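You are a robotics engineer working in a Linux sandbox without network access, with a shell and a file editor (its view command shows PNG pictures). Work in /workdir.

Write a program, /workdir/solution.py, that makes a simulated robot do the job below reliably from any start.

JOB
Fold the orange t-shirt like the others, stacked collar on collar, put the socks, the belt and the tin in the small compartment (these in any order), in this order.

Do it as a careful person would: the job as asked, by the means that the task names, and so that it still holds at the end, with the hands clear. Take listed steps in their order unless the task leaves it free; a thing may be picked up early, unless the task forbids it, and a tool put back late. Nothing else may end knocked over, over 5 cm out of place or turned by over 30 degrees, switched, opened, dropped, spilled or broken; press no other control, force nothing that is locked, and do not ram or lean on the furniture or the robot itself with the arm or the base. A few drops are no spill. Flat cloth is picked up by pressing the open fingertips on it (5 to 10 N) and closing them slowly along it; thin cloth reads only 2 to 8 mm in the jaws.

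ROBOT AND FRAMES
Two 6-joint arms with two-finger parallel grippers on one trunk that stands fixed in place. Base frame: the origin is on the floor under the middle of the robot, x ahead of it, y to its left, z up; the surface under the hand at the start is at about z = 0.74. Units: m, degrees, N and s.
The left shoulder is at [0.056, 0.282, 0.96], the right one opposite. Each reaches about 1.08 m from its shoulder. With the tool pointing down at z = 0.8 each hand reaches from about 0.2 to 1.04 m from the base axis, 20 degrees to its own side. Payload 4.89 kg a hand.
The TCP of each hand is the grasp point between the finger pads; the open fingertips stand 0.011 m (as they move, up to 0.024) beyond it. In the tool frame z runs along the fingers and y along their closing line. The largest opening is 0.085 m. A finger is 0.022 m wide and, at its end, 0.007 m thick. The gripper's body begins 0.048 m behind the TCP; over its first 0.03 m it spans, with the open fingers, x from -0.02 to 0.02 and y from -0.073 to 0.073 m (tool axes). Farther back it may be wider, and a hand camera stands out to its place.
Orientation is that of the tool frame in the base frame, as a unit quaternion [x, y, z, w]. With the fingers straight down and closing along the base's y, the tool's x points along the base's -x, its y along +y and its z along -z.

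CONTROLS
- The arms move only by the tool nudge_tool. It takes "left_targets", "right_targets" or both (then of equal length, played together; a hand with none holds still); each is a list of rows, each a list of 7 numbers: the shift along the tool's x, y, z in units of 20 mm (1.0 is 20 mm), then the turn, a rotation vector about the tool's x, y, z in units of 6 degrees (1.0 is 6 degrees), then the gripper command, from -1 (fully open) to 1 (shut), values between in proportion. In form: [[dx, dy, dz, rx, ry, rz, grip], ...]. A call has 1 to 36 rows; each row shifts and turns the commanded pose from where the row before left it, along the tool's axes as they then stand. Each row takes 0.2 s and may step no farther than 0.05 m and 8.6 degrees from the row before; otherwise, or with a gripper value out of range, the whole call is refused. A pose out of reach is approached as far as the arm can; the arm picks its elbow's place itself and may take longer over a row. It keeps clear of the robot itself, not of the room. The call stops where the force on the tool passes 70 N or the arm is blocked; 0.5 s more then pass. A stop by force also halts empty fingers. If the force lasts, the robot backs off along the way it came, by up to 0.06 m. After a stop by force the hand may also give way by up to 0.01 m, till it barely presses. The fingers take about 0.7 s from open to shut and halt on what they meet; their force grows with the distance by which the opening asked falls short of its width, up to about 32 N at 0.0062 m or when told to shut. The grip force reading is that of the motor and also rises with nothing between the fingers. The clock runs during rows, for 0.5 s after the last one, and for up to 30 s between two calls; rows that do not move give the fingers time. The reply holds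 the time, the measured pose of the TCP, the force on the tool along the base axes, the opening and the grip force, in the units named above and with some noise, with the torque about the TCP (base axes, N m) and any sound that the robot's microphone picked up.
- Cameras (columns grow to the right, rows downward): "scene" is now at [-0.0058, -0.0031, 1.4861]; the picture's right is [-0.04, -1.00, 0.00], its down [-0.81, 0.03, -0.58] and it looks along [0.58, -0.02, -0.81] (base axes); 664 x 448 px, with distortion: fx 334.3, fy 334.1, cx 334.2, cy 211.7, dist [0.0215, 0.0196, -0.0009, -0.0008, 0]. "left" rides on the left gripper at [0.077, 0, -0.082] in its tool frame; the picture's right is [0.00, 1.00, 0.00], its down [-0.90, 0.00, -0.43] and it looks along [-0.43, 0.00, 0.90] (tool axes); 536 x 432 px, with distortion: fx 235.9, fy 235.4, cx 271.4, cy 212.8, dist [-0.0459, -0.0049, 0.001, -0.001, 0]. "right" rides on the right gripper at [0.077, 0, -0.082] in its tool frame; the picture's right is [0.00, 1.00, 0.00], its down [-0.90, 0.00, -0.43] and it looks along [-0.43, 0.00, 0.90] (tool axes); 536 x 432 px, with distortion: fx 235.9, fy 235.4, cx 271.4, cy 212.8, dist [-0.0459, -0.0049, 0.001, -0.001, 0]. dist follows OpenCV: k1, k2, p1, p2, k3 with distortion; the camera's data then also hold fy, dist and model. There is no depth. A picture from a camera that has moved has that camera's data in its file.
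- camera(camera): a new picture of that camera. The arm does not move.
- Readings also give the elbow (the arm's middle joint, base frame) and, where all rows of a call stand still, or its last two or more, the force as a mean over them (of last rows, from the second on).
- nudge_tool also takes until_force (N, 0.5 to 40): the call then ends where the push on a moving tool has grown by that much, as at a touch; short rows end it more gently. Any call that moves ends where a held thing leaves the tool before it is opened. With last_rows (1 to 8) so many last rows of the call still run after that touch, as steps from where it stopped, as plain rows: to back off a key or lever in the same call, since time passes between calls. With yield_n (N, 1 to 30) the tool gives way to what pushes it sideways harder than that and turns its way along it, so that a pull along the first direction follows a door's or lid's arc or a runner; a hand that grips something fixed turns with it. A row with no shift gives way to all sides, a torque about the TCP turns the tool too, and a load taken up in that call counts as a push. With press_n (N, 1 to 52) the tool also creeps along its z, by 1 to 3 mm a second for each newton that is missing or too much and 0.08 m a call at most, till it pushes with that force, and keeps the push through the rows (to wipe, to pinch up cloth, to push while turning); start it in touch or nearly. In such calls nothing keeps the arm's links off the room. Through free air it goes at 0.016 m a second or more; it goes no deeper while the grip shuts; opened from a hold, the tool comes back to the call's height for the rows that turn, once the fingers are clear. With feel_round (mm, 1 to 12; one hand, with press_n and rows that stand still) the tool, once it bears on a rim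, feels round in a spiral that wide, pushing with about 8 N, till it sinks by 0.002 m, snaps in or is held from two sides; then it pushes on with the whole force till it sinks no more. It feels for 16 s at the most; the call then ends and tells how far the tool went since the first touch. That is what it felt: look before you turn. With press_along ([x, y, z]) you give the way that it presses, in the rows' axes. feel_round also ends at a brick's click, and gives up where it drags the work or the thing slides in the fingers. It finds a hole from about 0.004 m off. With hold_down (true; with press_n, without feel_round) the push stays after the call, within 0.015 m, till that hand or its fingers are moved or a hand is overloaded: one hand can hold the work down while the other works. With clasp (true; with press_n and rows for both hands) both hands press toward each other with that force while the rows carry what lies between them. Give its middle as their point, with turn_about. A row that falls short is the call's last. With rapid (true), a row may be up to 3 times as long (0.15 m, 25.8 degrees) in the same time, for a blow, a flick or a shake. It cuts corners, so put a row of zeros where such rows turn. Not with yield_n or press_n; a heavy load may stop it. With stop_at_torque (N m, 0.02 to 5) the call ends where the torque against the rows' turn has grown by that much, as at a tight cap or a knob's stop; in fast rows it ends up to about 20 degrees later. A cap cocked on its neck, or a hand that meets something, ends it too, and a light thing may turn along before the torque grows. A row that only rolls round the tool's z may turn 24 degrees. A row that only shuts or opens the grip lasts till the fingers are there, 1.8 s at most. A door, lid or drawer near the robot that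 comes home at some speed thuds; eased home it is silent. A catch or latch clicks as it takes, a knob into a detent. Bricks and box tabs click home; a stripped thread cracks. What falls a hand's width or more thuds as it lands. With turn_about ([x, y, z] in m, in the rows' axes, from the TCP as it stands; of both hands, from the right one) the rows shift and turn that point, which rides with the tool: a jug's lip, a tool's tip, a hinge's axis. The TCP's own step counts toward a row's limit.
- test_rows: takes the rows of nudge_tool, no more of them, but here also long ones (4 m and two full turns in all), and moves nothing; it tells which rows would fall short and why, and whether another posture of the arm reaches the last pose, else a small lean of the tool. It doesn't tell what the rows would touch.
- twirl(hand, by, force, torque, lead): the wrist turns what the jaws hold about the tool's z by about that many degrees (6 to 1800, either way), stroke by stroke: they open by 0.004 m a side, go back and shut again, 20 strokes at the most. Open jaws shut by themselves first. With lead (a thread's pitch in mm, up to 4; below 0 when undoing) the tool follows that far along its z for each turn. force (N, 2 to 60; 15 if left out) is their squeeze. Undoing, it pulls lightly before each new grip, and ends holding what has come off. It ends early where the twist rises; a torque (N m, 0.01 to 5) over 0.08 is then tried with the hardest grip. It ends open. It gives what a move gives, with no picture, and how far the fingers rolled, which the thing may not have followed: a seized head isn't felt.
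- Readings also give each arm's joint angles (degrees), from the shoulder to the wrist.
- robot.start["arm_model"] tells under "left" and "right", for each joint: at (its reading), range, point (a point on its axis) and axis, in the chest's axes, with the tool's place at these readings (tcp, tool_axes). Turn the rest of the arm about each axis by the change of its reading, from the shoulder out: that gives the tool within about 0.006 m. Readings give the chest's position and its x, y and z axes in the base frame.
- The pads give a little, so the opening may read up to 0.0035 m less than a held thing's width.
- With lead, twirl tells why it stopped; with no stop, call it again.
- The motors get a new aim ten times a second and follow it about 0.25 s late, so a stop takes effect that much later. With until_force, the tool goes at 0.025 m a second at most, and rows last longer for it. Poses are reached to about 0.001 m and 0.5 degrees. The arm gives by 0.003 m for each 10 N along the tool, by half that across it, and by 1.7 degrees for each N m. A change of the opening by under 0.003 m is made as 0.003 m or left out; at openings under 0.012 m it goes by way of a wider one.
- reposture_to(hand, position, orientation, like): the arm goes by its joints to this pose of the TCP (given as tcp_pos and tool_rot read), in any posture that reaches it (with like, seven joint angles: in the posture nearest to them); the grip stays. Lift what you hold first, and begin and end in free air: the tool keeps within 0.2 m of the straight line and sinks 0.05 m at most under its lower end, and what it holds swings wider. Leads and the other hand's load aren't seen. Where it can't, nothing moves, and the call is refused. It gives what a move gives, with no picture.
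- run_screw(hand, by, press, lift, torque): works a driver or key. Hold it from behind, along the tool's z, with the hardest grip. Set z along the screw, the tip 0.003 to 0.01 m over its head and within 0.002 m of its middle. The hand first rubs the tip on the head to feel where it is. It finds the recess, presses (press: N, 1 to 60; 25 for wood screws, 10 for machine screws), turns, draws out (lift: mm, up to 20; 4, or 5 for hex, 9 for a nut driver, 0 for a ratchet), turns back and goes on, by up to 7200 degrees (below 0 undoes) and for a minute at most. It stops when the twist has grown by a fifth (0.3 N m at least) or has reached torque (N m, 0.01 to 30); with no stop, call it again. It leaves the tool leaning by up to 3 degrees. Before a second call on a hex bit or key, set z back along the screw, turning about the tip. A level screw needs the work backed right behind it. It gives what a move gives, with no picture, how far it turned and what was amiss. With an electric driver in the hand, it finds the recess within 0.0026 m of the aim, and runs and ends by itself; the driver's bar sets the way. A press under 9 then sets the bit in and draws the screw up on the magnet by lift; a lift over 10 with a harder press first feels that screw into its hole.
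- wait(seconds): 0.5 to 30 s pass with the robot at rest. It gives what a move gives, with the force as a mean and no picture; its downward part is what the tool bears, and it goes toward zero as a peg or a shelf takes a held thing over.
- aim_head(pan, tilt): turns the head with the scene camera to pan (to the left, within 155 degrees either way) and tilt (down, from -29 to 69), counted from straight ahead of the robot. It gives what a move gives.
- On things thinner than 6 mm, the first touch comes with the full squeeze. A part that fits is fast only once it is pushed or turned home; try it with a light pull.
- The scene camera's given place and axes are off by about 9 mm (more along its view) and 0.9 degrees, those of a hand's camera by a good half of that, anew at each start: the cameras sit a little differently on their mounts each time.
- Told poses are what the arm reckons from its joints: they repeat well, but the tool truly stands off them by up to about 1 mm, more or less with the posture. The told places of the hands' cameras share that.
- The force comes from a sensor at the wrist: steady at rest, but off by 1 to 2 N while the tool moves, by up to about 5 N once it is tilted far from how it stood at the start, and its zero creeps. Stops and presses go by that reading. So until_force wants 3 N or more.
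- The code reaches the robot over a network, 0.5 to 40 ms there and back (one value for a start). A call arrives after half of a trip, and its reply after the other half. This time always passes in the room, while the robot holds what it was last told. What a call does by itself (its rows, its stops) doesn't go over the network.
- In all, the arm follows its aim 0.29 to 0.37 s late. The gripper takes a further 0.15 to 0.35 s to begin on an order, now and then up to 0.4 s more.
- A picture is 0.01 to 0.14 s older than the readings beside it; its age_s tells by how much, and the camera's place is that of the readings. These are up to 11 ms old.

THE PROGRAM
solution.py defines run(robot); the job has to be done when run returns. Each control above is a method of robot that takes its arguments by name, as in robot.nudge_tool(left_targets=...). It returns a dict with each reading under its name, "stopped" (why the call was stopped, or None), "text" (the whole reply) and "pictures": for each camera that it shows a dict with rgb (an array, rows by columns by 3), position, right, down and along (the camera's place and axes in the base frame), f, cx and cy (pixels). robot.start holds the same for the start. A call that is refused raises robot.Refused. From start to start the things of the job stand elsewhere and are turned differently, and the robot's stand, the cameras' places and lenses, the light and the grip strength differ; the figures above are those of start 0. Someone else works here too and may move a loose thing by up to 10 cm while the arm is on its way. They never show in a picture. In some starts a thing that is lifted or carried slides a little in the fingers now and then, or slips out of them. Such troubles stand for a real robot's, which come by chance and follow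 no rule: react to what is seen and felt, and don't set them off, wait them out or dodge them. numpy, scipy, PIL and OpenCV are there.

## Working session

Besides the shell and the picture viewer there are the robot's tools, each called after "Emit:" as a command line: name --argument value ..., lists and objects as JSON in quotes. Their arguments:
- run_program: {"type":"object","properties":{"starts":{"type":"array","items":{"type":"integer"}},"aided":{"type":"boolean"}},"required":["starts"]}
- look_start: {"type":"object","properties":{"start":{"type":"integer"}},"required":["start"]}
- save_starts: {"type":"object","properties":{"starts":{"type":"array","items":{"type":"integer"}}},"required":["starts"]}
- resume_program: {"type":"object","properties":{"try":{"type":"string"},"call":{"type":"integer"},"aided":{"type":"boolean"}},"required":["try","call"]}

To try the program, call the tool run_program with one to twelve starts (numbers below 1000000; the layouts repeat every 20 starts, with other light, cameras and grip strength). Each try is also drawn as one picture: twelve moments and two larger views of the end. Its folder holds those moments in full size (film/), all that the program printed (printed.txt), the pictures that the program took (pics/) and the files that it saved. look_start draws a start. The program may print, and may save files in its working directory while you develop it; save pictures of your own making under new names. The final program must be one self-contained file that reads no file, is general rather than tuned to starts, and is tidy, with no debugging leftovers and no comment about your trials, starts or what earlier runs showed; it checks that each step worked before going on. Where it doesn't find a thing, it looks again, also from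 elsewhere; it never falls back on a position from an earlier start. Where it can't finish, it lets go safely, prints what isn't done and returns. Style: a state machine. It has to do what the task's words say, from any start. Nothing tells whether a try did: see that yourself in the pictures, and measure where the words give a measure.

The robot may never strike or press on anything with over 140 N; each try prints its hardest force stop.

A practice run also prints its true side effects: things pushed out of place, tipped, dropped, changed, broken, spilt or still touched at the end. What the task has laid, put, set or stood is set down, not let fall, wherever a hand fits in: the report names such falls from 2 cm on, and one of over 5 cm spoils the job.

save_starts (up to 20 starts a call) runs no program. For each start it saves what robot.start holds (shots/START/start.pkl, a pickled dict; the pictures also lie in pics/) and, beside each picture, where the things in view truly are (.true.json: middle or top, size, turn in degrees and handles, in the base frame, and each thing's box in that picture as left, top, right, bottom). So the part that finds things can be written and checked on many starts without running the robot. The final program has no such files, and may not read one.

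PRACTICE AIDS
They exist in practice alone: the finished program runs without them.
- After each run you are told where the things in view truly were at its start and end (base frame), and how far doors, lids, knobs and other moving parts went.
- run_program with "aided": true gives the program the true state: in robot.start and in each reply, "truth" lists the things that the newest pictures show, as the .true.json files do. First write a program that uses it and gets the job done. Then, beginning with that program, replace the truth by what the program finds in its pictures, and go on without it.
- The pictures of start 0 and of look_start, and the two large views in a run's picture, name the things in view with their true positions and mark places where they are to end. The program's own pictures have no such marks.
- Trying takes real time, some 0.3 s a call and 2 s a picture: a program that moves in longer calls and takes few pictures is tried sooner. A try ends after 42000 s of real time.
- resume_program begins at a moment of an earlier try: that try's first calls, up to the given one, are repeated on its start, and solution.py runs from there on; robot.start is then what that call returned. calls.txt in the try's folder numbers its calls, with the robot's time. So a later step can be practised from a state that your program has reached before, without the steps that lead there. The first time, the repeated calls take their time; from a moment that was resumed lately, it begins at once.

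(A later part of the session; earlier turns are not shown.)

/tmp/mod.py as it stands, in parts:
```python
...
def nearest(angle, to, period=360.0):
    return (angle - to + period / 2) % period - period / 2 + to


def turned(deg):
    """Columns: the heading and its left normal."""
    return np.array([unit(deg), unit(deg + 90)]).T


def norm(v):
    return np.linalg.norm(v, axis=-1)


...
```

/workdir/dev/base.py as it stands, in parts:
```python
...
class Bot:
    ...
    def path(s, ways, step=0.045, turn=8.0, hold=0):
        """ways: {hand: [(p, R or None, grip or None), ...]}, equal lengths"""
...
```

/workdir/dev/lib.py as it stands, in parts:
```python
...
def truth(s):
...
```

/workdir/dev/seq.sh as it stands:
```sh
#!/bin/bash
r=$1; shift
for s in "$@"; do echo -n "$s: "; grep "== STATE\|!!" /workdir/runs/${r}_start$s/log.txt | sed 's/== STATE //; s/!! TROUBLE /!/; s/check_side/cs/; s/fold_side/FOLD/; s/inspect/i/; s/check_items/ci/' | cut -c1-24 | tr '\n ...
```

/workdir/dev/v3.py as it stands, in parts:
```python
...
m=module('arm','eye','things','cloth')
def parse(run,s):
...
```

Emit:
run_program --starts '[40,43,44,45,47,48,54,56,50,53,42,49]' --aided true

```text
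start 40: the program ran to its end; ended at 197 s after 115 calls; force stops 0; side effects: none; picture: runs/013_start40/film.png
truly, at the start (base frame, m): orange t-shirt middle [0.434, -0.057, 0.774], its own corners (two of the hem, then the upper outer ends) [[0.354, -0.064, 0.742], [0.426, -0.053, 0.741], [0.483, -0.154, 0.741], [0.379, 0.019, 0.741]], the middle of its top edge [0.521, -0.08, 0.748], 19% lying open; socks middle [0.668, 0.226, 0.759], turned -63.0 degrees; small compartment top [0.546, 0.36, 0.744], turned -83.0 degrees; belt middle [0.702, 0.16, 0.756], turned -63.0 degrees; tin middle [0.735, 0.094, 0.754], turned -63.0 degrees; pressing basket middle [0.685, -0.382, 0.79], turned 19.0 degrees; extras tray middle [0.702, 0.16, 0.744], turned -63.0 degrees; folded t-shirt middle [0.374, 0.34, 0.775], turned -83.0 degrees; gift box middle [0.411, 0.345, 0.758], turned -83.0 degrees; folded t-shirt middle [0.377, 0.345, 0.754], turned -84.0 degrees
truly, at the end (base frame, m): orange t-shirt middle [0.354, 0.34, 0.8], its own corners (two of the hem, then the upper outer ends) [[0.431, 0.399, 0.79], [0.444, 0.299, 0.79], [0.402, 0.385, 0.804], [0.36, 0.385, 0.808]], the middle of its top edge [0.462, 0.351, 0.787], 27% lying open; socks middle [0.546, 0.361, 0.759], turned 7.0 degrees; small compartment top [0.546, 0.36, 0.744], turned -83.0 degrees; belt middle [0.538, 0.432, 0.756], turned -52.0 degrees; tin middle [0.555, 0.289, 0.754], turned -55.0 degrees; folded t-shirt middle [0.374, 0.34, 0.775], turned -83.0 degrees; gift box middle [0.411, 0.345, 0.758], turned -83.0 degrees; folded t-shirt middle [0.377, 0.345, 0.754], turned -84.0 degrees; pressing basket middle [0.685, -0.382, 0.79], turned 19.0 degrees; extras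 tray middle [0.702, 0.16, 0.744], turned -63.0 degrees
Done.

start 43: the program ran to its end; ended at 189 s after 115 calls; force stops 0; side effects: none; picture: runs/013_start43/film.png
truly, at the start (base frame, m): orange t-shirt middle [0.434, -0.057, 0.774], its own corners (two of the hem, then the upper outer ends) [[0.354, -0.064, 0.742], [0.426, -0.053, 0.741], [0.483, -0.154, 0.741], [0.379, 0.019, 0.741]], the middle of its top edge [0.521, -0.08, 0.748], 19% lying open; socks middle [0.683, 0.214, 0.759], turned 84.0 degrees; small compartment top [0.559, 0.38, 0.744], turned -81.0 degrees; belt middle [0.69, 0.288, 0.756], turned 84.0 degrees; tin middle [0.698, 0.361, 0.754], turned 84.0 degrees; extras tray middle [0.69, 0.288, 0.744], turned 84.0 degrees; pressing basket middle [0.728, -0.361, 0.79], turned -12.0 degrees; gift box middle [0.425, 0.36, 0.758], turned -81.0 degrees; folded t-shirt middle [0.388, 0.353, 0.775], turned -81.0 degrees; folded t-shirt middle [0.391, 0.36, 0.754], turned -82.0 degrees
truly, at the end (base frame, m): orange t-shirt middle [0.367, 0.349, 0.799], its own corners (two of the hem, then the upper outer ends) [[0.447, 0.395, 0.79], [0.434, 0.326, 0.804], [0.436, 0.383, 0.803], [0.407, 0.338, 0.796]], the middle of its top edge [0.476, 0.37, 0.787], 29% lying open; socks middle [0.558, 0.382, 0.759], turned 9.0 degrees; small compartment top [0.559, 0.38, 0.744], turned -81.0 degrees; belt middle [0.574, 0.31, 0.756], turned 65.0 degrees; tin middle [0.547, 0.454, 0.754], turned 91.0 degrees; folded t-shirt middle [0.388, 0.353, 0.775], turned -81.0 degrees; folded t-shirt middle [0.391, 0.36, 0.754], turned -82.0 degrees; gift box middle [0.425, 0.36, 0.758], turned -81.0 degrees; extras tray middle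 [0.69, 0.288, 0.744], turned 84.0 degrees; pressing basket middle [0.728, -0.361, 0.79], turned -12.0 degrees
truly, parts that move: tagging gun trigger slides from 0 (shut) to 14 (open) mm: -0 at the start, -0 to -0 on the way, -0 at the end
Not done: the shirt does not lie square on the pile.

start 44: the program ran to its end; ended at 204 s after 115 calls; force stops 0; side effects: none; picture: runs/013_start44/film.png
truly, at the start (base frame, m): orange t-shirt middle [0.526, -0.024, 0.774], its own corners (two of the hem, then the upper outer ends) [[0.606, -0.016, 0.742], [0.534, -0.028, 0.741], [0.477, 0.073, 0.741], [0.581, -0.1, 0.741]], the middle of its top edge [0.439, 0.0, 0.748], 20% lying open; socks middle [0.798, 0.436, 0.759], turned -97.0 degrees; small compartment top [0.641, 0.336, 0.744], turned -85.0 degrees; belt middle [0.789, 0.363, 0.756], turned -97.0 degrees; tin middle [0.779, 0.289, 0.754], turned -97.0 degrees; folded t-shirt middle [0.468, 0.32, 0.775], turned -85.0 degrees; gift box middle [0.506, 0.324, 0.758], turned -85.0 degrees; folded t-shirt middle [0.472, 0.324, 0.754], turned -86.0 degrees; extras tray middle [0.789, 0.363, 0.744], turned -97.0 degrees; pressing basket middle [0.732, -0.31, 0.79], turned 0.0 degrees
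truly, at the end (base frame, m): orange t-shirt middle [0.458, 0.318, 0.8], its own corners (two of the hem, then the upper outer ends) [[0.543, 0.367, 0.793], [0.545, 0.275, 0.789], [0.511, 0.358, 0.806], [0.483, 0.36, 0.809]], the middle of its top edge [0.567, 0.324, 0.787], 27% lying open; socks middle [0.641, 0.338, 0.759], turned -175.0 degrees; small compartment top [0.641, 0.336, 0.744], turned -85.0 degrees; belt middle [0.646, 0.266, 0.756], turned -126.0 degrees; tin middle [0.636, 0.411, 0.754], turned -96.0 degrees; folded t-shirt middle [0.468, 0.32, 0.775], turned -85.0 degrees; folded t-shirt middle [0.472, 0.324, 0.754], turned -86.0 degrees; gift box middle [0.506, 0.324, 0.758], turned -85.0 degrees; pressing basket middle [0.732, -0.31, 0.79], turned 0.0 degrees
Done.

start 45: the program ran to its end; ended at 207 s after 117 calls; force stops 0; side effects: none; picture: runs/013_start45/film.png
truly, at the start (base frame, m): orange t-shirt middle [0.584, -0.107, 0.774], its own corners (two of the hem, then the upper outer ends) [[0.504, -0.115, 0.742], [0.576, -0.103, 0.741], [0.633, -0.204, 0.741], [0.529, -0.031, 0.741]], the middle of its top edge [0.671, -0.13, 0.748], 19% lying open; socks middle [0.806, 0.251, 0.759], turned -87.0 degrees; small compartment top [0.695, 0.283, 0.744], turned -88.0 degrees; belt middle [0.81, 0.177, 0.756], turned -87.0 degrees; tin middle [0.814, 0.103, 0.754], turned -87.0 degrees; folded t-shirt middle [0.522, 0.275, 0.775], turned -87.0 degrees; folded t-shirt middle [0.526, 0.278, 0.754], turned -88.0 degrees; gift box middle [0.56, 0.278, 0.758], turned -88.0 degrees; pressing basket middle [0.786, -0.448, 0.79], turned 29.0 degrees; extras tray middle [0.81, 0.177, 0.744], turned -87.0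 degrees
truly, at the end (base frame, m): orange t-shirt middle [0.506, 0.274, 0.799], its own corners (two of the hem, then the upper outer ends) [[0.591, 0.311, 0.791], [0.591, 0.215, 0.798], [0.567, 0.317, 0.801], [0.524, 0.283, 0.802]], the middle of its top edge [0.62, 0.288, 0.787], 28% lying open; socks middle [0.694, 0.281, 0.759], turned 2.0 degrees; small compartment top [0.695, 0.283, 0.744], turned -88.0 degrees; belt middle [0.691, 0.352, 0.756], turned -52.0 degrees; tin middle [0.701, 0.209, 0.754], turned -79.0 degrees; folded t-shirt middle [0.522, 0.275, 0.775], turned -87.0 degrees; folded t-shirt middle [0.527, 0.278, 0.754], turned -88.0 degrees; gift box middle [0.56, 0.278, 0.758], turned -88.0 degrees
Done.

start 47: the program ran to its end; ended at 202 s after 115 calls; force stops 0; side effects: none; picture: runs/013_start47/film.png
truly, at the start (base frame, m): orange t-shirt middle [0.426, -0.124, 0.774], its own corners (two of the hem, then the upper outer ends) [[0.506, -0.116, 0.742], [0.434, -0.128, 0.741], [0.377, -0.027, 0.741], [0.48, -0.2, 0.741]], the middle of its top edge [0.338, -0.1, 0.748], 20% lying open; socks middle [0.664, 0.166, 0.759], turned 85.0 degrees; small compartment top [0.547, 0.206, 0.744], turned -93.0 degrees; belt middle [0.67, 0.24, 0.756], turned 85.0 degrees; tin middle [0.677, 0.313, 0.754], turned 85.0 degrees; extras tray middle [0.671, 0.24, 0.744], turned 85.0 degrees; gift box middle [0.412, 0.213, 0.758], turned -93.0 degrees; folded t-shirt middle [0.374, 0.214, 0.775], turned -92.0 degrees; folded t-shirt middle [0.376, 0.212, 0.754], turned -93.0 degrees; pressing basket middle [0.661, -0.495, 0.79], turned -10.0 degrees
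truly, at the end (base frame, m): orange t-shirt middle [0.356, 0.219, 0.8], its own corners (two of the hem, then the upper outer ends) [[0.446, 0.25, 0.793], [0.439, 0.169, 0.795], [0.409, 0.258, 0.808], [0.38, 0.225, 0.807]], the middle of its top edge [0.466, 0.22, 0.787], 27% lying open; socks middle [0.548, 0.206, 0.759], turned -4.0 degrees; small compartment top [0.547, 0.206, 0.744], turned -93.0 degrees; belt middle [0.554, 0.279, 0.756], turned 122.0 degrees; tin middle [0.545, 0.134, 0.754], turned 83.0 degrees; folded t-shirt middle [0.374, 0.214, 0.775], turned -92.0 degrees; gift box middle [0.412, 0.213, 0.758], turned -93.0 degrees; folded t-shirt middle [0.376, 0.212, 0.754], turned -93.0 degrees; extras tray middle [0.671, 0.24, 0.744], turned 85.0 degrees; pressing basket middle [0.661, -0.495, 0.79], turned -10.0 degrees
Done.

start 48: the program ran to its end; ended at 196 s after 117 calls; force stops 0; side effects: none; picture: runs/013_start48/film.png
truly, at the start (base frame, m): orange t-shirt middle [0.484, -0.056, 0.774], its own corners (two of the hem, then the upper outer ends) [[0.404, -0.064, 0.742], [0.476, -0.053, 0.741], [0.533, -0.154, 0.741], [0.429, 0.02, 0.741]], the middle of its top edge [0.571, -0.08, 0.748], 19% lying open; socks middle [0.751, 0.28, 0.759], turned -91.0 degrees; small compartment top [0.592, 0.31, 0.744], turned -95.0 degrees; belt middle [0.75, 0.206, 0.756], turned -91.0 degrees; tin middle [0.748, 0.132, 0.754], turned -91.0 degrees; extras tray middle [0.749, 0.206, 0.744], turned -91.0 degrees; gift box middle [0.457, 0.321, 0.758], turned -95.0 degrees; folded t-shirt middle [0.419, 0.323, 0.775], turned -94.0 degrees; folded t-shirt middle [0.421, 0.32, 0.754], turned -95.0 degrees
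truly, at the end (base frame, m): orange t-shirt middle [0.4, 0.324, 0.799], its own corners (two of the hem, then the upper outer ends) [[0.494, 0.348, 0.796], [0.473, 0.276, 0.797], [0.463, 0.362, 0.8], [0.442, 0.317, 0.806]], the middle of its top edge [0.507, 0.321, 0.787], 27% lying open; socks middle [0.596, 0.31, 0.759], turned -5.0 degrees; small compartment top [0.592, 0.31, 0.744], turned -95.0 degrees; belt middle [0.586, 0.237, 0.756], turned -57.0 degrees; tin middle [0.6, 0.382, 0.754], turned -85.0 degrees; folded t-shirt middle [0.419, 0.323, 0.775], turned -94.0 degrees; folded t-shirt middle [0.421, 0.32, 0.754], turned -95.0 degrees; gift box middle [0.457, 0.321, 0.758], turned -95.0 degrees; pressing basket middle [0.708, -0.454, 0.79], turned -5.0 degrees
Done.

start 54: the program ran to its end; ended at 226 s after 129 calls; force stops 0; side effects: none; picture: runs/013_start54/film.png
truly, at the start (base frame, m): orange t-shirt middle [0.476, -0.074, 0.774], its own corners (two of the hem, then the upper outer ends) [[0.556, -0.066, 0.742], [0.484, -0.078, 0.741], [0.427, 0.023, 0.741], [0.531, -0.15, 0.741]], the middle of its top edge [0.388, -0.05, 0.748], 20% lying open; socks middle [0.726, 0.346, 0.759], turned -81.0 degrees; small compartment top [0.6, 0.328, 0.744], turned -94.0 degrees; belt middle [0.738, 0.273, 0.756], turned -81.0 degrees; tin middle [0.749, 0.2, 0.754], turned -81.0 degrees; folded t-shirt middle [0.427, 0.34, 0.775], turned -94.0 degrees; gift box middle [0.465, 0.338, 0.758], turned -94.0 degrees; extras tray middle [0.737, 0.273, 0.744], turned -81.0 degrees; folded t-shirt middle [0.429, 0.337, 0.754], turned -95.0 degrees; pressing basket middle [0.749, -0.396, 0.79], turned -18.0 degrees
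truly, at the end (base frame, m): orange t-shirt middle [0.402, 0.34, 0.802], its own corners (two of the hem, then the upper outer ends) [[0.479, 0.348, 0.799], [0.478, 0.295, 0.804], [0.46, 0.367, 0.817], [0.43, 0.381, 0.814]], the middle of its top edge [0.507, 0.331, 0.787], 26% lying open; socks middle [0.601, 0.329, 0.759], turned -4.0 degrees; small compartment top [0.6, 0.328, 0.744], turned -94.0 degrees; belt middle [0.605, 0.4, 0.756], turned -59.0 degrees; tin middle [0.597, 0.257, 0.754], turned -88.0 degrees; folded t-shirt middle [0.427, 0.34, 0.775], turned -94.0 degrees; folded t-shirt middle [0.429, 0.337, 0.754], turned -95.0 degrees; gift box middle [0.465, 0.338, 0.758], turned -94.0 degrees; pressing basket middle [0.749, -0.396, 0.79], turned -18.0 degrees; extras tray middle [0.737, 0.273, 0.744], turned -81.0 degrees
Done.

start 56: the program ran to its end; ended at 191 s after 115 calls; force stops 0; side effects: none; picture: runs/013_start56/film.png
truly, at the start (base frame, m): orange t-shirt middle [0.434, -0.057, 0.774], its own corners (two of the hem, then the upper outer ends) [[0.354, -0.064, 0.742], [0.426, -0.053, 0.741], [0.483, -0.154, 0.741], [0.379, 0.019, 0.741]], the middle of its top edge [0.521, -0.08, 0.748], 19% lying open; socks middle [0.725, 0.052, 0.759], turned 102.0 degrees; small compartment top [0.548, 0.256, 0.744], turned -77.0 degrees; belt middle [0.709, 0.124, 0.756], turned 102.0 degrees; tin middle [0.695, 0.197, 0.754], turned 102.0 degrees; extras tray middle [0.71, 0.124, 0.744], turned 102.0 degrees; folded t-shirt middle [0.379, 0.215, 0.775], turned -76.0 degrees; gift box middle [0.416, 0.225, 0.758], turned -77.0 degrees; pressing basket middle [0.703, -0.427, 0.79], turned -8.0 degrees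; folded t-shirt middle [0.382, 0.221, 0.754], turned -77.0 degrees
truly, at the end (base frame, m): orange t-shirt middle [0.362, 0.211, 0.799], its own corners (two of the hem, then the upper outer ends) [[0.44, 0.261, 0.794], [0.438, 0.199, 0.802], [0.414, 0.263, 0.803], [0.426, 0.217, 0.794]], the middle of its top edge [0.466, 0.236, 0.787], 28% lying open; socks middle [0.549, 0.256, 0.759], turned 13.0 degrees; small compartment top [0.548, 0.256, 0.744], turned -77.0 degrees; belt middle [0.534, 0.326, 0.756], turned 70.0 degrees; tin middle [0.566, 0.185, 0.754], turned 94.0 degrees; folded t-shirt middle [0.379, 0.215, 0.775], turned -76.0 degrees; gift box middle [0.416, 0.225, 0.758], turned -77.0 degrees; folded t-shirt middle [0.382, 0.221, 0.754], turned -77.0 degrees; pressing basket middle [0.703, -0.427, 0.79], turned -8.0 degrees
Done.

start 50: the program ran to its end; ended at 199 s after 115 calls; force stops 0; side effects: none; picture: runs/013_start50/film.png
truly, at the start (base frame, m): orange t-shirt middle [0.434, 0.093, 0.774], its own corners (two of the hem, then the upper outer ends) [[0.354, 0.086, 0.742], [0.426, 0.097, 0.741], [0.483, -0.004, 0.741], [0.379, 0.169, 0.741]], the middle of its top edge [0.522, 0.07, 0.748], 19% lying open; socks middle [0.737, 0.274, 0.759], turned -180.0 degrees; small compartment top [0.55, 0.526, 0.744], turned -82.0 degrees; belt middle [0.663, 0.273, 0.756], turned -180.0 degrees; tin middle [0.589, 0.273, 0.754], turned -180.0 degrees; extras tray middle [0.663, 0.273, 0.744], turned -180.0 degrees; pressing basket middle [0.575, -0.264, 0.79], turned 17.0 degrees; folded t-shirt middle [0.378, 0.5, 0.775], turned -81.0 degrees; gift box middle [0.416, 0.506, 0.758], turned -82.0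 degrees; folded t-shirt middle [0.382, 0.507, 0.754], turned -82.0 degrees
truly, at the end (base frame, m): orange t-shirt middle [0.35, 0.498, 0.8], its own corners (two of the hem, then the upper outer ends) [[0.42, 0.537, 0.8], [0.411, 0.459, 0.803], [0.414, 0.533, 0.813], [0.388, 0.51, 0.812]], the middle of its top edge [0.454, 0.512, 0.787], 28% lying open; socks middle [0.549, 0.526, 0.759], turned -172.0 degrees; small compartment top [0.551, 0.526, 0.744], turned -82.0 degrees; belt middle [0.542, 0.597, 0.756], turned -179.0 degrees; tin middle [0.561, 0.454, 0.754], turned -175.0 degrees; pressing basket middle [0.575, -0.264, 0.79], turned 17.0 degrees; folded t-shirt middle [0.379, 0.5, 0.775], turned -81.0 degrees; folded t-shirt middle [0.383, 0.507, 0.754], turned -82.0 degrees; gift box middle [0.417, 0.506, 0.758], turned -82.0 degrees; extras tray middle [0.663, 0.273, 0.744], turned -180.0 degrees
Done.

start 53: the program ran to its end; ended at 208 s after 115 calls; force stops 0; side effects: none; picture: runs/013_start53/film.png
truly, at the start (base frame, m): orange t-shirt middle [0.576, 0.026, 0.774], its own corners (two of the hem, then the upper outer ends) [[0.656, 0.034, 0.742], [0.584, 0.022, 0.741], [0.527, 0.123, 0.741], [0.631, -0.05, 0.741]], the middle of its top edge [0.489, 0.05, 0.748], 20% lying open; socks middle [0.736, 0.233, 0.759], turned 0.0 degrees; small compartment top [0.708, 0.478, 0.744], turned -81.0 degrees; belt middle [0.81, 0.233, 0.756], turned 0.0 degrees; tin middle [0.884, 0.232, 0.754], turned 0.0 degrees; folded t-shirt middle [0.537, 0.449, 0.775], turned -80.0 degrees; folded t-shirt middle [0.541, 0.456, 0.754], turned -82.0 degrees; gift box middle [0.575, 0.456, 0.758], turned -81.0 degrees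; extras tray middle [0.81, 0.233, 0.744], turned 0.0 degrees
truly, at the end (base frame, m): orange t-shirt middle [0.526, 0.447, 0.799], its own corners (two of the hem, then the upper outer ends) [[0.617, 0.488, 0.791], [0.627, 0.416, 0.794], [0.564, 0.505, 0.803], [0.548, 0.5, 0.803]], the middle of its top edge [0.636, 0.46, 0.787], 26% lying open; socks middle [0.709, 0.48, 0.759], turned 9.0 degrees; small compartment top [0.709, 0.479, 0.744], turned -81.0 degrees; belt middle [0.698, 0.552, 0.756], turned 2.0 degrees; tin middle [0.721, 0.408, 0.754], turned 0.0 degrees; folded t-shirt middle [0.537, 0.45, 0.775], turned -80.0 degrees; folded t-shirt middle [0.541, 0.457, 0.754], turned -81.0 degrees; gift box middle [0.575, 0.457, 0.758], turned -81.0 degrees
truly, parts that move: tagging gun trigger slides from 0 (shut) to 14 (open) mm: -0 at the start, -0 to -0 on the way, -0 at the end
Done.

start 42: the program ran to its end; ended at 144 s after 87 calls; force stops 0; side effects: none; picture: runs/013_start42/film.png
truly, at the start (base frame, m): orange t-shirt middle [0.584, -0.057, 0.774], its own corners (two of the hem, then the upper outer ends) [[0.504, -0.065, 0.742], [0.576, -0.053, 0.741], [0.633, -0.154, 0.741], [0.529, 0.019, 0.741]], the middle of its top edge [0.671, -0.08, 0.748], 19% lying open; socks middle [0.835, 0.117, 0.759], turned 87.0 degrees; small compartment top [0.712, 0.336, 0.744], turned -80.0 degrees; belt middle [0.838, 0.191, 0.756], turned 87.0 degrees; tin middle [0.842, 0.264, 0.754], turned 87.0 degrees; folded t-shirt middle [0.541, 0.304, 0.775], turned -79.0 degrees; folded t-shirt middle [0.545, 0.311, 0.754], turned -80.0 degrees; gift box middle [0.579, 0.312, 0.758], turned -80.0 degrees; pressing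 basket middle [0.695, -0.357, 0.79], turned 16.0 degrees; extras tray middle [0.838, 0.191, 0.744], turned 87.0 degrees
truly, at the end (base frame, m): orange t-shirt middle [0.569, 0.082, 0.753], its own corners (two of the hem, then the upper outer ends) [[0.771, 0.111, 0.742], [0.598, -0.038, 0.755], [0.361, 0.089, 0.741], [0.753, 0.09, 0.749]], the middle of its top edge [0.561, 0.038, 0.755], 33% lying open; socks middle [0.835, 0.117, 0.759], turned 87.0 degrees; small compartment top [0.712, 0.336, 0.744], turned -80.0 degrees; belt middle [0.838, 0.191, 0.756], turned 87.0 degrees; tin middle [0.842, 0.264, 0.754], turned 87.0 degrees; folded t-shirt middle [0.541, 0.304, 0.775], turned -79.0 degrees; folded t-shirt middle [0.545, 0.311, 0.754], turned -80.0 degrees; gift box middle [0.579, 0.312, 0.758], turned -80.0 degrees; pressing basket middle [0.695, -0.357, 0.79], turned 16.0 degrees
Giving up at OPEN: it took too many tries.
Not done: the shirt is not folded and stacked; not in the small compartment: the socks; not in the small compartment: the belt; not in the small compartment: the tin.

start 49: the program ran to its end; ended at 200 s after 115 calls; force stops 0; side effects: none; picture: runs/013_start49/film.png
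truly, at the start (base frame, m): orange t-shirt middle [0.426, -0.024, 0.774], its own corners (two of the hem, then the upper outer ends) [[0.506, -0.016, 0.742], [0.434, -0.028, 0.741], [0.377, 0.073, 0.741], [0.481, -0.1, 0.741]], the middle of its top edge [0.339, 0.0, 0.748], 20% lying open; socks middle [0.673, 0.376, 0.759], turned -91.0 degrees; small compartment top [0.547, 0.284, 0.744], turned -87.0 degrees; belt middle [0.672, 0.302, 0.756], turned -91.0 degrees; tin middle [0.671, 0.228, 0.754], turned -91.0 degrees; pressing basket middle [0.675, -0.31, 0.79], turned -26.0 degrees; folded t-shirt middle [0.374, 0.275, 0.775], turned -87.0 degrees; gift box middle [0.412, 0.278, 0.758], turned -87.0 degrees; folded t-shirt middle [0.378, 0.278, 0.754], turned -88.0 degrees; extras tray middle [0.672, 0.302, 0.744], turned -91.0 degrees
truly, at the end (base frame, m): orange t-shirt middle [0.359, 0.276, 0.8], its own corners (two of the hem, then the upper outer ends) [[0.45, 0.34, 0.79], [0.442, 0.234, 0.799], [0.408, 0.321, 0.809], [0.383, 0.307, 0.811]], the middle of its top edge [0.465, 0.278, 0.787], 27% lying open; socks middle [0.549, 0.285, 0.759], turned -177.0 degrees; small compartment top [0.547, 0.287, 0.744], turned -88.0 degrees; belt middle [0.549, 0.215, 0.756], turned -119.0 degrees; tin middle [0.545, 0.357, 0.754], turned -85.0 degrees; folded t-shirt middle [0.373, 0.278, 0.775], turned -87.0 degrees; gift box middle [0.411, 0.281, 0.758], turned -88.0 degrees; folded t-shirt middle [0.378, 0.28, 0.754], turned -88.0 degrees; pressing basket middle [0.675, -0.31, 0.79], turned -26.0 degrees; extras tray middle [0.672, 0.302, 0.744], turned -91.0 degrees
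Done.
```

```bash
cd /workdir/dev; A="40 43 44 45 47 48 54 56 50 53 49"; ./seq.sh 013 $A 42 | cut -c1-200; python3 v3.py 013 check_stack 0.17 $A; for s in $A; do echo -n "$s "; grep "> check_stack" ../runs/013_start$s/log.txt | sed 's/.*size)//' | tr '\n' ' '; grep "> check_side.*STACK" ../runs/013_start$s/log.txt | tail -1 | sed 's/.*len/len/'; done
```

```text
40: survey open i spread i FOLD cs FOLD cs stack check_stack ci fetch ci fetch ci fetch ci finish 
43: survey open i spread i FOLD cs FOLD cs stack check_stack ci fetch ci fetch ci fetch ci finish 
44: survey open i spread i FOLD cs FOLD cs stack check_stack ci fetch ci fetch ci fetch ci finish 
45: survey open i spread i FOLD cs FOLD cs stack check_stack ci fetch ci fetch ci fetch ci finish 
47: survey open i spread i FOLD cs FOLD cs stack check_stack ci fetch ci fetch ci fetch ci finish 
48: survey open i spread i FOLD cs FOLD cs stack check_stack ci fetch ci fetch ci fetch ci finish 
54: survey open i spread i FOLD cs FOLD cs stack check_stack ci fetch !something slipped out o ci fetch ci fetch ci fetch ci finish 
56: survey open i spread i FOLD cs FOLD cs stack check_stack ci fetch ci fetch ci fetch ci finish 
50: survey open i spread i FOLD cs FOLD cs stack check_stack ci fetch ci fetch ci fetch ci finish 
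53: survey open i spread i FOLD cs FOLD cs stack check_stack ci fetch ci fetch ci fetch ci finish 
49: survey open i spread i FOLD cs FOLD cs stack check_stack ci fetch ci fetch ci fetch ci finish 
42: survey open i open i open i open i finish 
40  [-0.009  0.004 -0.008  0.007  0.001  0.004] len 0.427 L [0.081 0.083 0.084 0.083 0.081 0.082 0.075 0.076] R [0.085 0.084 0.082 0.081 0.08  0.079 0.079 0.076] max 0.084 0.085 bulge 0.002 0.001
43  [-0.013 -0.015 -0.008  0.012  0.005  0.027] len 0.429 L [0.081 0.081 0.081 0.082 0.083 0.084 0.081 0.084] R [0.078 0.081 0.081 0.082 0.084 0.084 0.084 0.083] max 0.085 0.085 bulge 0.001 0.001
44  [-0.005  0.     0.006  0.007  0.011  0.007] len 0.429 L [0.078 0.079 0.079 0.077 0.078 0.078 0.076 0.078] R [0.08  0.078 0.077 0.077 0.079 0.078 0.08  0.077] max 0.080 0.080 bulge 0.002 0.003
45  [-0.007 -0.006  0.003  0.006  0.009  0.013] len 0.428 L [0.084 0.082 0.081 0.082 0.081 0.082 0.079 0.08 ] R [0.08  0.082 0.083 0.082 0.083 0.082 0.079 0.078] max 0.084 0.084 bulge 0.002 0.002
47  [-0.011  0.002  0.     0.014  0.011  0.011] len 0.425 L [0.083 0.082 0.083 0.082 0.083 0.082 0.079 0.08 ] R [0.081 0.084 0.083 0.082 0.083 0.08  0.081 0.08 ] max 0.084 0.084 bulge 0.002 0.002
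48  [-0.009 -0.006 -0.012  0.01  -0.003  0.016] len 0.429 L [0.081 0.08  0.08  0.079 0.079 0.081 0.077 0.078] R [0.079 0.081 0.079 0.079 0.079 0.08  0.08  0.078] max 0.081 0.082 bulge 0.002 0.001
54  [-0.014 -0.006 -0.014 -0.007 -0.    -0.001] len 0.426 L [0.081 0.082 0.08  0.081 0.079 0.081 0.076 0.079] R [0.08  0.082 0.082 0.079 0.079 0.078 0.08  0.079] max 0.082 0.082 bulge 0.002 0.001
56  [-0.009  0.001 -0.006  0.01   0.004  0.009] len 0.429 L [0.082 0.081 0.081 0.08  0.08  0.082 0.08  0.081] R [0.081 0.08  0.081 0.081 0.081 0.08  0.082 0.081] max 0.083 0.082 bulge 0.002 0.001
50  [-0.019  0.001 -0.024  0.017 -0.005  0.016] len 0.428 L [0.082 0.084 0.084 0.084 0.084 0.085 0.083 0.083] R [0.082 0.084 0.084 0.084 0.082 0.083 0.085 0.085] max 0.086 0.086 bulge 0.002 0.002
53  [-0.004 -0.003  0.003 -0.004  0.006 -0.001] len 0.422 L [0.075 0.077 0.078 0.079 0.078 0.08  0.077 0.078] R [0.077 0.078 0.079 0.077 0.078 0.079 0.08  0.08 ] max 0.080 0.080 bulge 0.002 0.002
49  [-0.009 -0.003 -0.001  0.011  0.007  0.014] len 0.425 L [0.077 0.079 0.079 0.08  0.08  0.082 0.08  0.081] R [0.077 0.079 0.079 0.08  0.079 0.08  0.081 0.081] max 0.082 0.081 bulge 0.002 0.002
```

View /tmp/a.png

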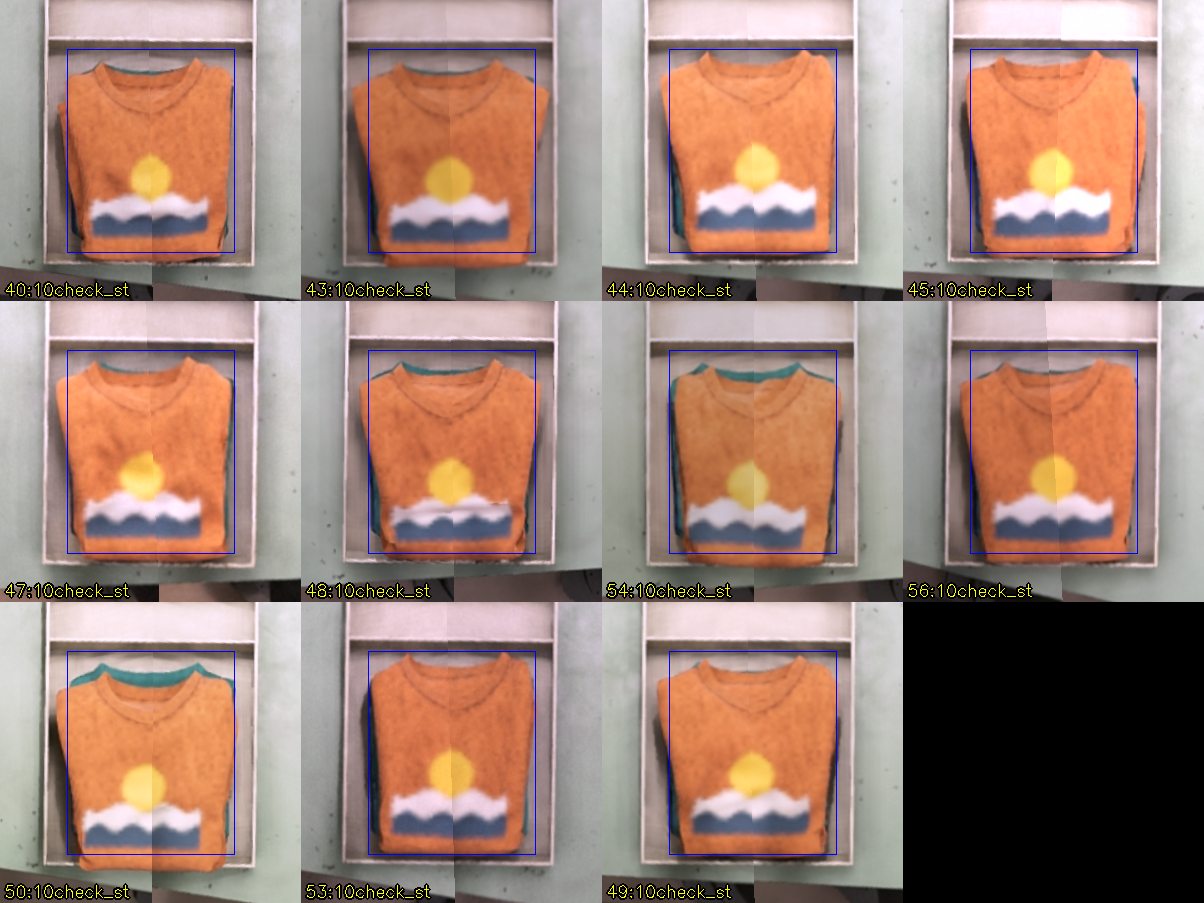

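```bash
cd /workdir/dev; cat > t23.py <<'EOF'
"""t23.py run starts: true packet in the pile's frame + hand poses at the end of the lay"""
from v3 import *
run=sys.argv[1]
for s in sys.argv[2:]:
    S=parse(run,s); T=truth(int(s)); p=T['folded t-shirt']; yaw=m.nearest(p['yaw']+90,0,180); R=m.turned(yaw); c=np.array(p['centre'][:2])
    st=[x for x in S if x['name']=='stack']; ck=[x for x in S if x['name']=='check_stack']
    if not ck: print(s,'-'); continue
    t=[x['truth'] for x in S if x['truth']][-1]
    C=(np.array(t['corners'])[:,:2]-c)@R; C=C[np.argsort(C[:,0])]; near=C[:2][np.argsort(C[:2,1])]; far=C[2:][np.argsort(C[2:,1])]
    L=[l for l in st[-1]['lines'] if ' t=' in l]; l=L[-2]
    P=[(np.array(a.split(),float),np.array(b.split(),float)) for a,b in re.findall(r'\| \w \[([^\]]*)\] \[([^\]]*)\]',l)]
    mid=((P[0][0][:2]+P[1][0][:2])/2-c)@R; own=(np.array(t['own_corners'])[:,:2]-c)@R
    mm=lambda a: np.round(np.array(a)*1000).astype(int)
    print(s,'near',mm(near).tolist(),'far',mm(far).tolist(),'neck',mm((np.array(t['neck'][:2])-c)@R),'ctr',mm((np.array(t['centre'][:2])-c)@R),'hem',mm(own[:2]).tolist(),'top',t['top_z'],'| hands',mm(mid),'span',mm(m.norm(P[0][0]-P[1][0])),'lean',np.round(P[0][1][1:]@R),np.round(P[1][1][1:]@R),'w',re.findall(r'w=([\d.]+)',l))
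EOF
python3 t23.py 013 40 43 44 45 47 48 54 56 50 53 49; python3 t23.py 012 53 55 59; python3 v3.py 013 survey,inspect 0.32 42; grep -v camera ../runs/013_start42/log.txt | sed -n '8,40p' | cut -c1-260
```

```text
40 near [[-116, -80], [-112, 77]] far [[92, -87], [80, 95]] neck [89  0] ctr [-20   2] hem [[64, 52], [64, -49]] top 0.825 | hands [-92  -4] span 132 lean [-13.  -1.] [-12.   3.] w ['6.8', '6.8']
43 near [[-125, -80], [-122, 77]] far [[69, -110], [75, 111]] neck [90  3] ctr [-21  -1] hem [[65, 32], [41, -34]] top 0.819 | hands [-95  -2] span 134 lean [-12.  -3.] [-12.   3.] w ['7.3', '7.3']
44 near [[-109, -86], [-116, 66]] far [[100, -86], [84, 103]] neck [99 -5] ctr [-10  -1] hem [[79, 40], [73, -52]] top 0.824 | hands [-90  -3] span 126 lean [ 1. -5.] [0. 5.] w ['5.5', '5.9']
45 near [[-113, -80], [-119, 72]] far [[101, -81], [90, 96]] neck [99  8] ctr [-16   0] hem [[71, 32], [66, -64]] top 0.82 | hands [-91  -5] span 133 lean [15. -3.] [15.  3.] w ['7.6', '6.8']
47 near [[-115, -85], [-118, 78]] far [[82, -89], [81, 105]] neck [92  9] ctr [-18   4] hem [[71, 38], [67, -43]] top 0.821 | hands [-89  -2] span 136 lean [-12.  -3.] [-12.   3.] w ['6.7', '6.7']
48 near [[-117, -80], [-117, 76]] far [[77, -102], [75, 102]] neck [87  4] ctr [-20   0] hem [[72, 30], [56, -43]] top 0.817 | hands [-90  -3] span 129 lean [-1. -1.] [-0.  4.] w ['7.6', '6.9']
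54 near [[-122, -81], [-116, 76]] far [[75, -100], [86, 82]] neck [80 -3] ctr [-25  -2] hem [[51, 12], [54, -41]] top 0.827 | hands [-93  -4] span 129 lean [-12.  -5.] [-11.   3.] w ['7.3', '7.3']
56 near [[-119, -84], [-117, 79]] far [[93, -88], [81, 103]] neck [89 -1] ctr [-17   0] hem [[70, 30], [53, -30]] top 0.817 | hands [-91  -3] span 120 lean [-12.  -6.] [-12.   6.] w ['7.3', '7.3']
50 near [[-122, -84], [-125, 82]] far [[82, -84], [71, 106]] neck [77  0] ctr [-28   2] hem [[47, 30], [26, -46]] top 0.823 | hands [-93  -1] span 136 lean [-22.  -3.] [-19.  11.] w ['6.5', '6.5']
53 near [[-107, -77], [-108, 79]] far [[102, -82], [90, 86]] neck [99 -6] ctr [-11   0] hem [[86, 25], [83, -48]] top 0.82 | hands [-87  -1] span 124 lean [15. -5.] [15.  5.] w ['7.2', '7.2']
49 near [[-113, -83], [-113, 77]] far [[92, -89], [80, 106]] neck [91 -2] ctr [-15   2] hem [[79, 61], [66, -45]] top 0.825 | hands [-88   1] span 131 lean [-11.  -4.] [-12.   5.] w ['7.2', '7.2']
53 near [[-153, -79], [-156, 70]] far [[59, -88], [54, 86]] neck [59 -2] ctr [-55   5] hem [[30, 71], [27, -14]] top 0.821 | hands [-127    0] span 123 lean [12. -5.] [15.  5.] w ['6.8', '6.8']
55 near [[-109, -88], [-118, 85]] far [[93, -101], [91, 95]] neck [101   5] ctr [-21   5] hem [[52, 55], [45, -72]] top 0.82 | hands [-101    1] span 142 lean [-32.  -2.] [-23.   5.] w ['6.0', '5.3']
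59 near [[-121, -84], [-123, 76]] far [[87, -110], [78, 103]] neck [96 -2] ctr [-23  -3] hem [[49, 16], [42, -41]] top 0.822 | hands [-96  -1] span 134 lean [-2. -1.] [1. 3.] w ['6.3', '6.3']
   TRUTH gift box {'centre': [0.579, 0.312, 0.758], 'yaw': -80.0, 'tilt': 0}
[  4] t=3.4 real=11 n=6 ['rapid'] stop=None m=0.109 | l [0.55 0.12 1.08] [-90.  -0.  -0.] F[0.1 0.2 0.2] w=85.1 | r [ 0.55 -0.12  1.08] [90. -0. -0.] F[-0.1 -0.4  0.4] w=85.1
[  7] t=6.6 real=21 n=12 ['rapid'] stop=None m=0.260 | l [0.55  0.261 1.079] [90.  0.  0.] F[ 0.1 -0.3  0.3] w=85.1 | r [ 0.55 -0.26  1.08] [-90.   0.   0.] F[ 0.8 -0.6  0.3] w=85.1
[ 10] t=8.5 real=29 n=6 ['rapid'] stop=None m=0.253 | l [0.62  0.249 1.001] [-0.  0.  0.] F[0.1 0.2 0.1] w=85.1 | r [ 0.62  -0.25   1.001] [ 0. -0. -0.] F[0.6 0.7 0.9] w=85.1
[ 13] t=10.8 real=36 n=3 ['rapid'] stop=None m=0.248 | l [0.599 0.308 1.059] [ 0.  0. -0.] F[-0.2  0.   0.1] w=85.1 | r [ 0.451 -0.3    1.059] [-0.  0.  0.] F[0.3 0.  0.3] w=85.1
  > calibrate (2.3s): 0.0004
  > find_items (1.0s): {'socks': '[0.834 0.115] 0.059x0.033 176', 'belt': '[0.836 0.19 ] 0.054x0.040 178', 'tin': '[0.841 0.264] 0.043x0.037 -174'}
  > assess (0.0s): State.OPEN area 0.027 cut False sun None off 0.000 hem None None
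  > survey (8.6s): pile [0.538 0.301] 11.7 0.227 0.190 0.788 box [0.749 0.342] 10.2 0.236 0.075 0.34
== STATE open
  > best_place (0.7s): (array([ 0.6 , -0.06]), -70) room 0.040 cost 0.012
  > best_place (0.6s): (array([ 0.58, -0.03]), 98) room 0.025 cost 0.022
[ 15] t=22.5 real=88 n=6 ['rapid'] stop=None m=0.034 | l [0.528 0.015 0.841] [36.  0.  0.] F[0.1 0.1 0.2] w=85.1 | r [ 0.631 -0.142  0.841] [26.  0.  0.] F[-0.3  0.2  0.6] w=85.1
  > still_at (0.0s): 0.94
  > still_at (0.0s): 0.96
[ 18] t=25.7 real=255 n=5 [] stop=None m=0.029 | l [0.53  0.015 0.75 ] [36.  0. -0.] F[0.9 0.2 4.8] w=36.5 | r [ 0.631 -0.142  0.748] [26.  0.  0.] F[0.6 0.7 0.9] w=36.5
[ 19] t=31.9 real=796 n=4 ['press_n'] stop=None m=0.040 | l [0.529 0.016 0.749] [36. -0. -0.] F[-1.1 -0.1  7.1] w=2.6 | r [ 0.631 -0.142  0.743] [26.  0.  0.] F[1.  1.1 7.1] w=4.8
[ 20] t=35.3 real=957 n=11 [] stop=None m=0.210 | l [0.549 0.121 1.091] [-0.  0. -0.] F[  0.8 -12.2  -0.8] w=2.9 | r [ 0.55  -0.239  1.09 ] [ 0. -0.  0.] F[-0.3 12.4 -0.3] w=3.8
   TRUTH orange t-shirt {'centre': [0.539, 0.001, 1.026], 'corners': [[0.532, -0.238, 1.087], [0.57, -0.236, 1.097], [0.522, 0.185, 1.043], [0.51, 0.181, 1.039]], 'top_z': 1.116, 'own_corners': [[0.505, 0.087, 0.881], [0.504, -0.051, 0.889], [0.551, -0.239, 1.
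  > shows_print (0.0s): 0.0
[ 22] t=39.2 real=1136 n=16 [] stop=None m=0.022 | l [ 0.781 -0.161  1.065] [-82.  11. -20.] F[-12.7  -2.2   0.5] w=2.9 | r [ 0.424 -0.217  1.071] [-82.   0.  -1.] F[13.1  2.1 -0.3] w=3.8
[ 23] t=42.0 real=1264 n=11 [] stop=None m=0.013 | l [0.752 0.125 0.755] [-82.  -0.  -0.] F[-19.4  -5.2   4.3] w=3.5 | r [0.378 0.072 0.756] [-82.   1.   0.] F[19.9  3.9  0.7] w=4.5
[ 24] t=43.6 real=1328 n=5 [] stop=None m=0.069 | l [0.775 0.13  0.839] [-82.   2.   0.] F[ 0.2  0.  -0.2] w=40.3 | r [0.347 0.068 0.837] [-82.  -1.  -0.] F[ 0.3 -0.3  0.1] w=40.3
== STATE inspect
[ 25] t=46.5 real=1342 n=11 ['rapid'] stop=None m=0.068 | l [0.58  0.069 1.06 ] [-90.   0.   0.] F[ 0.5  0.4 -0.3] w=85.1 | r [ 0.581 -0.13   1.059] [90. -0. -0.] F[0.3 0.6 0. ] w=85.1
   TRUTH orange t-shirt {'centre': [0.498, 0.054, 0.754], 'corners': [[0.53, -0.112, 0.749], [0.692, 0.056, 0.744], [0.629, 0.181, 0.746], [0.336, 0.08, 0.741]], 'top_z': 0.81, 'own_corners': [[0.685, 0.061, 0.742], [0.521, -0.061, 0.741], [0.346, 0.074, 0.745
  > assess (0.0s): State.OPEN area 0.070 cut False sun [0.447 0.051] off 0.000 hem None None
== STATE open
  > best_place (0.6s): (array([ 0.6 , -0.06]), -70) room 0.040 cost 0.012
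  > best_place (0.4s): (array([ 0.58, -0.03]), 98) room 0.025 cost 0.022
[ 28] t=51.1 real=1358 n=12 ['rapid'] stop=None m=0.113 | l [0.667 0.061 0.841] [-86.  -0.   0.] F[-0.2  0.   0.3] w=85.1 | r [0.347 0.055 0.84 ] [-90.   0.  -0.] F[0.7 0.3 0.2] w=85.1
  > still_at (0.0s): 0.96
  > still_at (0.0s): 0.6
```

View /tmp/a.png

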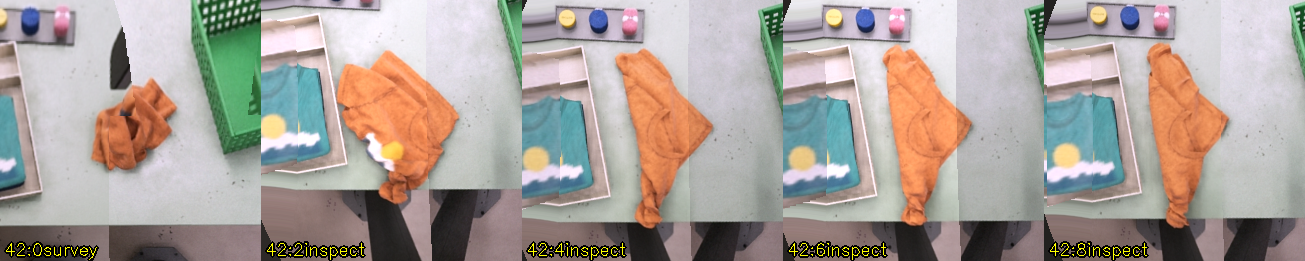

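```bash
cd /workdir/dev; cat > t24.py <<'EOF'
from v3 import *
mm=lambda a: np.round(np.array(a)*1000).astype(int)
for typ in 'AB':
  for run in sys.argv[1:]:
    for d in sorted(glob.glob(f'/workdir/runs/{run}_start*')):
        if not os.path.isdir(d): continue
        s=d.split('start')[1]
        if (int(s)%20 in (0,2,3,5,6,8,10,11,16,18))!=(typ=='A'): continue
        S=parse(run,s); t=S[0]['truth']; own=np.array(t['own_corners'])[2:,:2]; own=own[np.argsort(-own[:,1])]
        L=[l for l in S[1]['lines'] if ' t=' in l]; k=[i for i,l in enumerate(L) if 'press_n' in l][-1]
        def P(l): return [(np.array(a.split(),float),np.array(b.split(),float),np.array(f.split(),float),float(w)) for a,b,f,w in re.findall(r'\| \w \[([^\]]*)\] \[([^\]]*)\] F\[([^\]]*)\] w=([\d.]+)',l)]
        p=P(L[k]); ten=[round(float(m.norm(P(L[j])[0][2][:2]-P(L[j])[1][2][:2])/2)) for j in (k+1,k+3)]
        nxt=[l for l in S[2]['lines'] if '> assess' in l]
        print(typ,run,s,*[f"{mm(q[0][:2]-o)} z{mm(q[0][2])} y{q[1][0]:.0f} w{q[3]}|" for q,o in zip(p,own)],'T',ten,nxt[0].split('State.')[1][:18] if nxt else '')
EOF
python3 t24.py 010 012 013
```

```text
A 010 80 [-1 -2] z745 y35 w5.5| [-6 16] z744 y25 w3.2| T [1, 1] SPREAD area 0.104 
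A 010 82 [ 0 -4] z747 y37 w5.1| [-2 15] z743 y26 w4.9| T [1, 1] SPREAD area 0.104 
A 010 85 [ 3 -2] z745 y35 w5.7| [-1 13] z744 y25 w7.5| T [1, 1] SPREAD area 0.104 
A 010 90 [-2 -1] z746 y35 w3.9| [-8 16] z743 y25 w4.5| T [0, 0] SPREAD area 0.102 
A 010 91 [ 0 -4] z746 y36 w6.4| [-2 13] z743 y26 w5.1| T [0, 0] SPREAD area 0.103 
A 010 98 [ 0 -3] z746 y35 w4.0| [-6 13] z742 y25 w3.6| T [0, 0] OPEN area 0.101 cu
A 012 42 [ 1 -3] z748 y35 w3.5| [-2 13] z743 y25 w3.8| T [0, 0] SPREAD area 0.105 
A 012 46 [ 1 -4] z746 y36 w4.1| [-4 15] z743 y25 w4.1| T [1, 1] SPREAD area 0.106 
A 012 50 [-2 -3] z745 y35 w5.6| [-8 14] z743 y25 w4.1| T [1, 1] SPREAD area 0.105 
A 012 51 [ 2 -1] z745 y36 w6.7| [ 0 15] z744 y26 w5.2| T [1, 2] SPREAD area 0.102 
A 012 58 [ 1 -3] z745 y35 w5.5| [-5 16] z743 y24 w3.1| T [1, 2] SPREAD area 0.108 
A 013 40 [ 0 -3] z746 y35 w5.3| [-5 12] z743 y25 w4.0| T [1, 1] SPREAD area 0.103 
A 013 42 [ 0 -3] z749 y36 w2.6| [-2 12] z743 y26 w4.8| T [12, 20] OPEN area 0.070 cu
A 013 43 [-1 -4] z746 y35 w5.6| [-8 14] z743 y24 w4.0| T [1, 1] SPREAD area 0.107 
A 013 45 [ 1 -6] z745 y35 w7.6| [-1 11] z743 y26 w4.9| T [1, 1] SPREAD area 0.108 
A 013 48 [ 1 -4] z745 y35 w5.3| [-4 14] z743 y24 w3.6| T [1, 0] SPREAD area 0.106 
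A 013 50 [-1 -3] z747 y35 w4.8| [-7 14] z743 y25 w4.4| T [1, 1] SPREAD area 0.105 
A 013 56 [-1 -3] z747 y34 w4.9| [-5 12] z743 y25 w4.1| T [1, 0] SPREAD area 0.108 
B 010 87 [  5 -17] z743 y25 w3.6| [3 2] z746 y37 w6.1| T [0, 1] SPREAD area 0.103 
B 010 89 [  5 -13] z743 y25 w3.5| [1 5] z745 y35 w6.7| T [1, 1] SPREAD area 0.102 
B 010 92 [  5 -14] z743 y26 w3.6| [0 2] z746 y35 w6.1| T [1, 1] 
B 010 93 [  7 -13] z743 y24 w4.4| [1 6] z747 y35 w4.1| T [1, 1] SPREAD area 0.105 
B 010 94 [  5 -13] z743 y26 w3.2| [0 5] z745 y35 w6.1| T [1, 1] SPREAD area 0.102 
B 010 95 [  5 -16] z744 y25 w5.7| [1 1] z746 y35 w6.3| T [2, 2] SPREAD area 0.098 
B 012 41 [  5 -12] z743 y25 w4.5| [0 5] z746 y36 w3.2| T [0, 0] SPREAD area 0.104 
B 012 49 [  6 -12] z743 y25 w4.0| [1 4] z745 y35 w5.6| T [1, 1] SPREAD area 0.104 
B 012 52 [  6 -15] z743 y25 w3.9| [2 2] z746 y36 w4.4| T [0, 1] SPREAD area 0.102 
B 012 53 [  7 -14] z743 y25 w6.8| [0 4] z747 y35 w3.6| T [0, 0] SPREAD area 0.101 
B 012 55 [  6 -17] z743 y25 w3.9| [0 4] z747 y36 w2.8| T [0, 1] SPREAD area 0.104 
B 012 57 [  4 -13] z743 y26 w3.6| [0 4] z745 y35 w5.2| T [2, 1] SPREAD area 0.105 
B 012 59 [  3 -13] z743 y26 w4.0| [-1  3] z746 y35 w2.7| T [1, 0] SPREAD area 0.105 
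B 013 44 [  6 -14] z743 y25 w4.7| [1 3] z745 y36 w5.5| T [1, 1] SPREAD area 0.109 
B 013 47 [  5 -14] z743 y25 w4.5| [1 2] z745 y36 w5.3| T [0, 1] SPREAD area 0.105 
B 013 49 [  7 -12] z743 y25 w4.0| [0 4] z745 y34 w6.5| T [1, 1] SPREAD area 0.105 
B 013 53 [  7 -13] z743 y25 w4.0| [2 4] z748 y35 w3.2| T [0, 0] SPREAD area 0.099 
B 013 54 [  4 -15] z743 y26 w4.0| [-1  4] z746 y36 w4.0| T [1, 0] SPREAD area 0.103 
```

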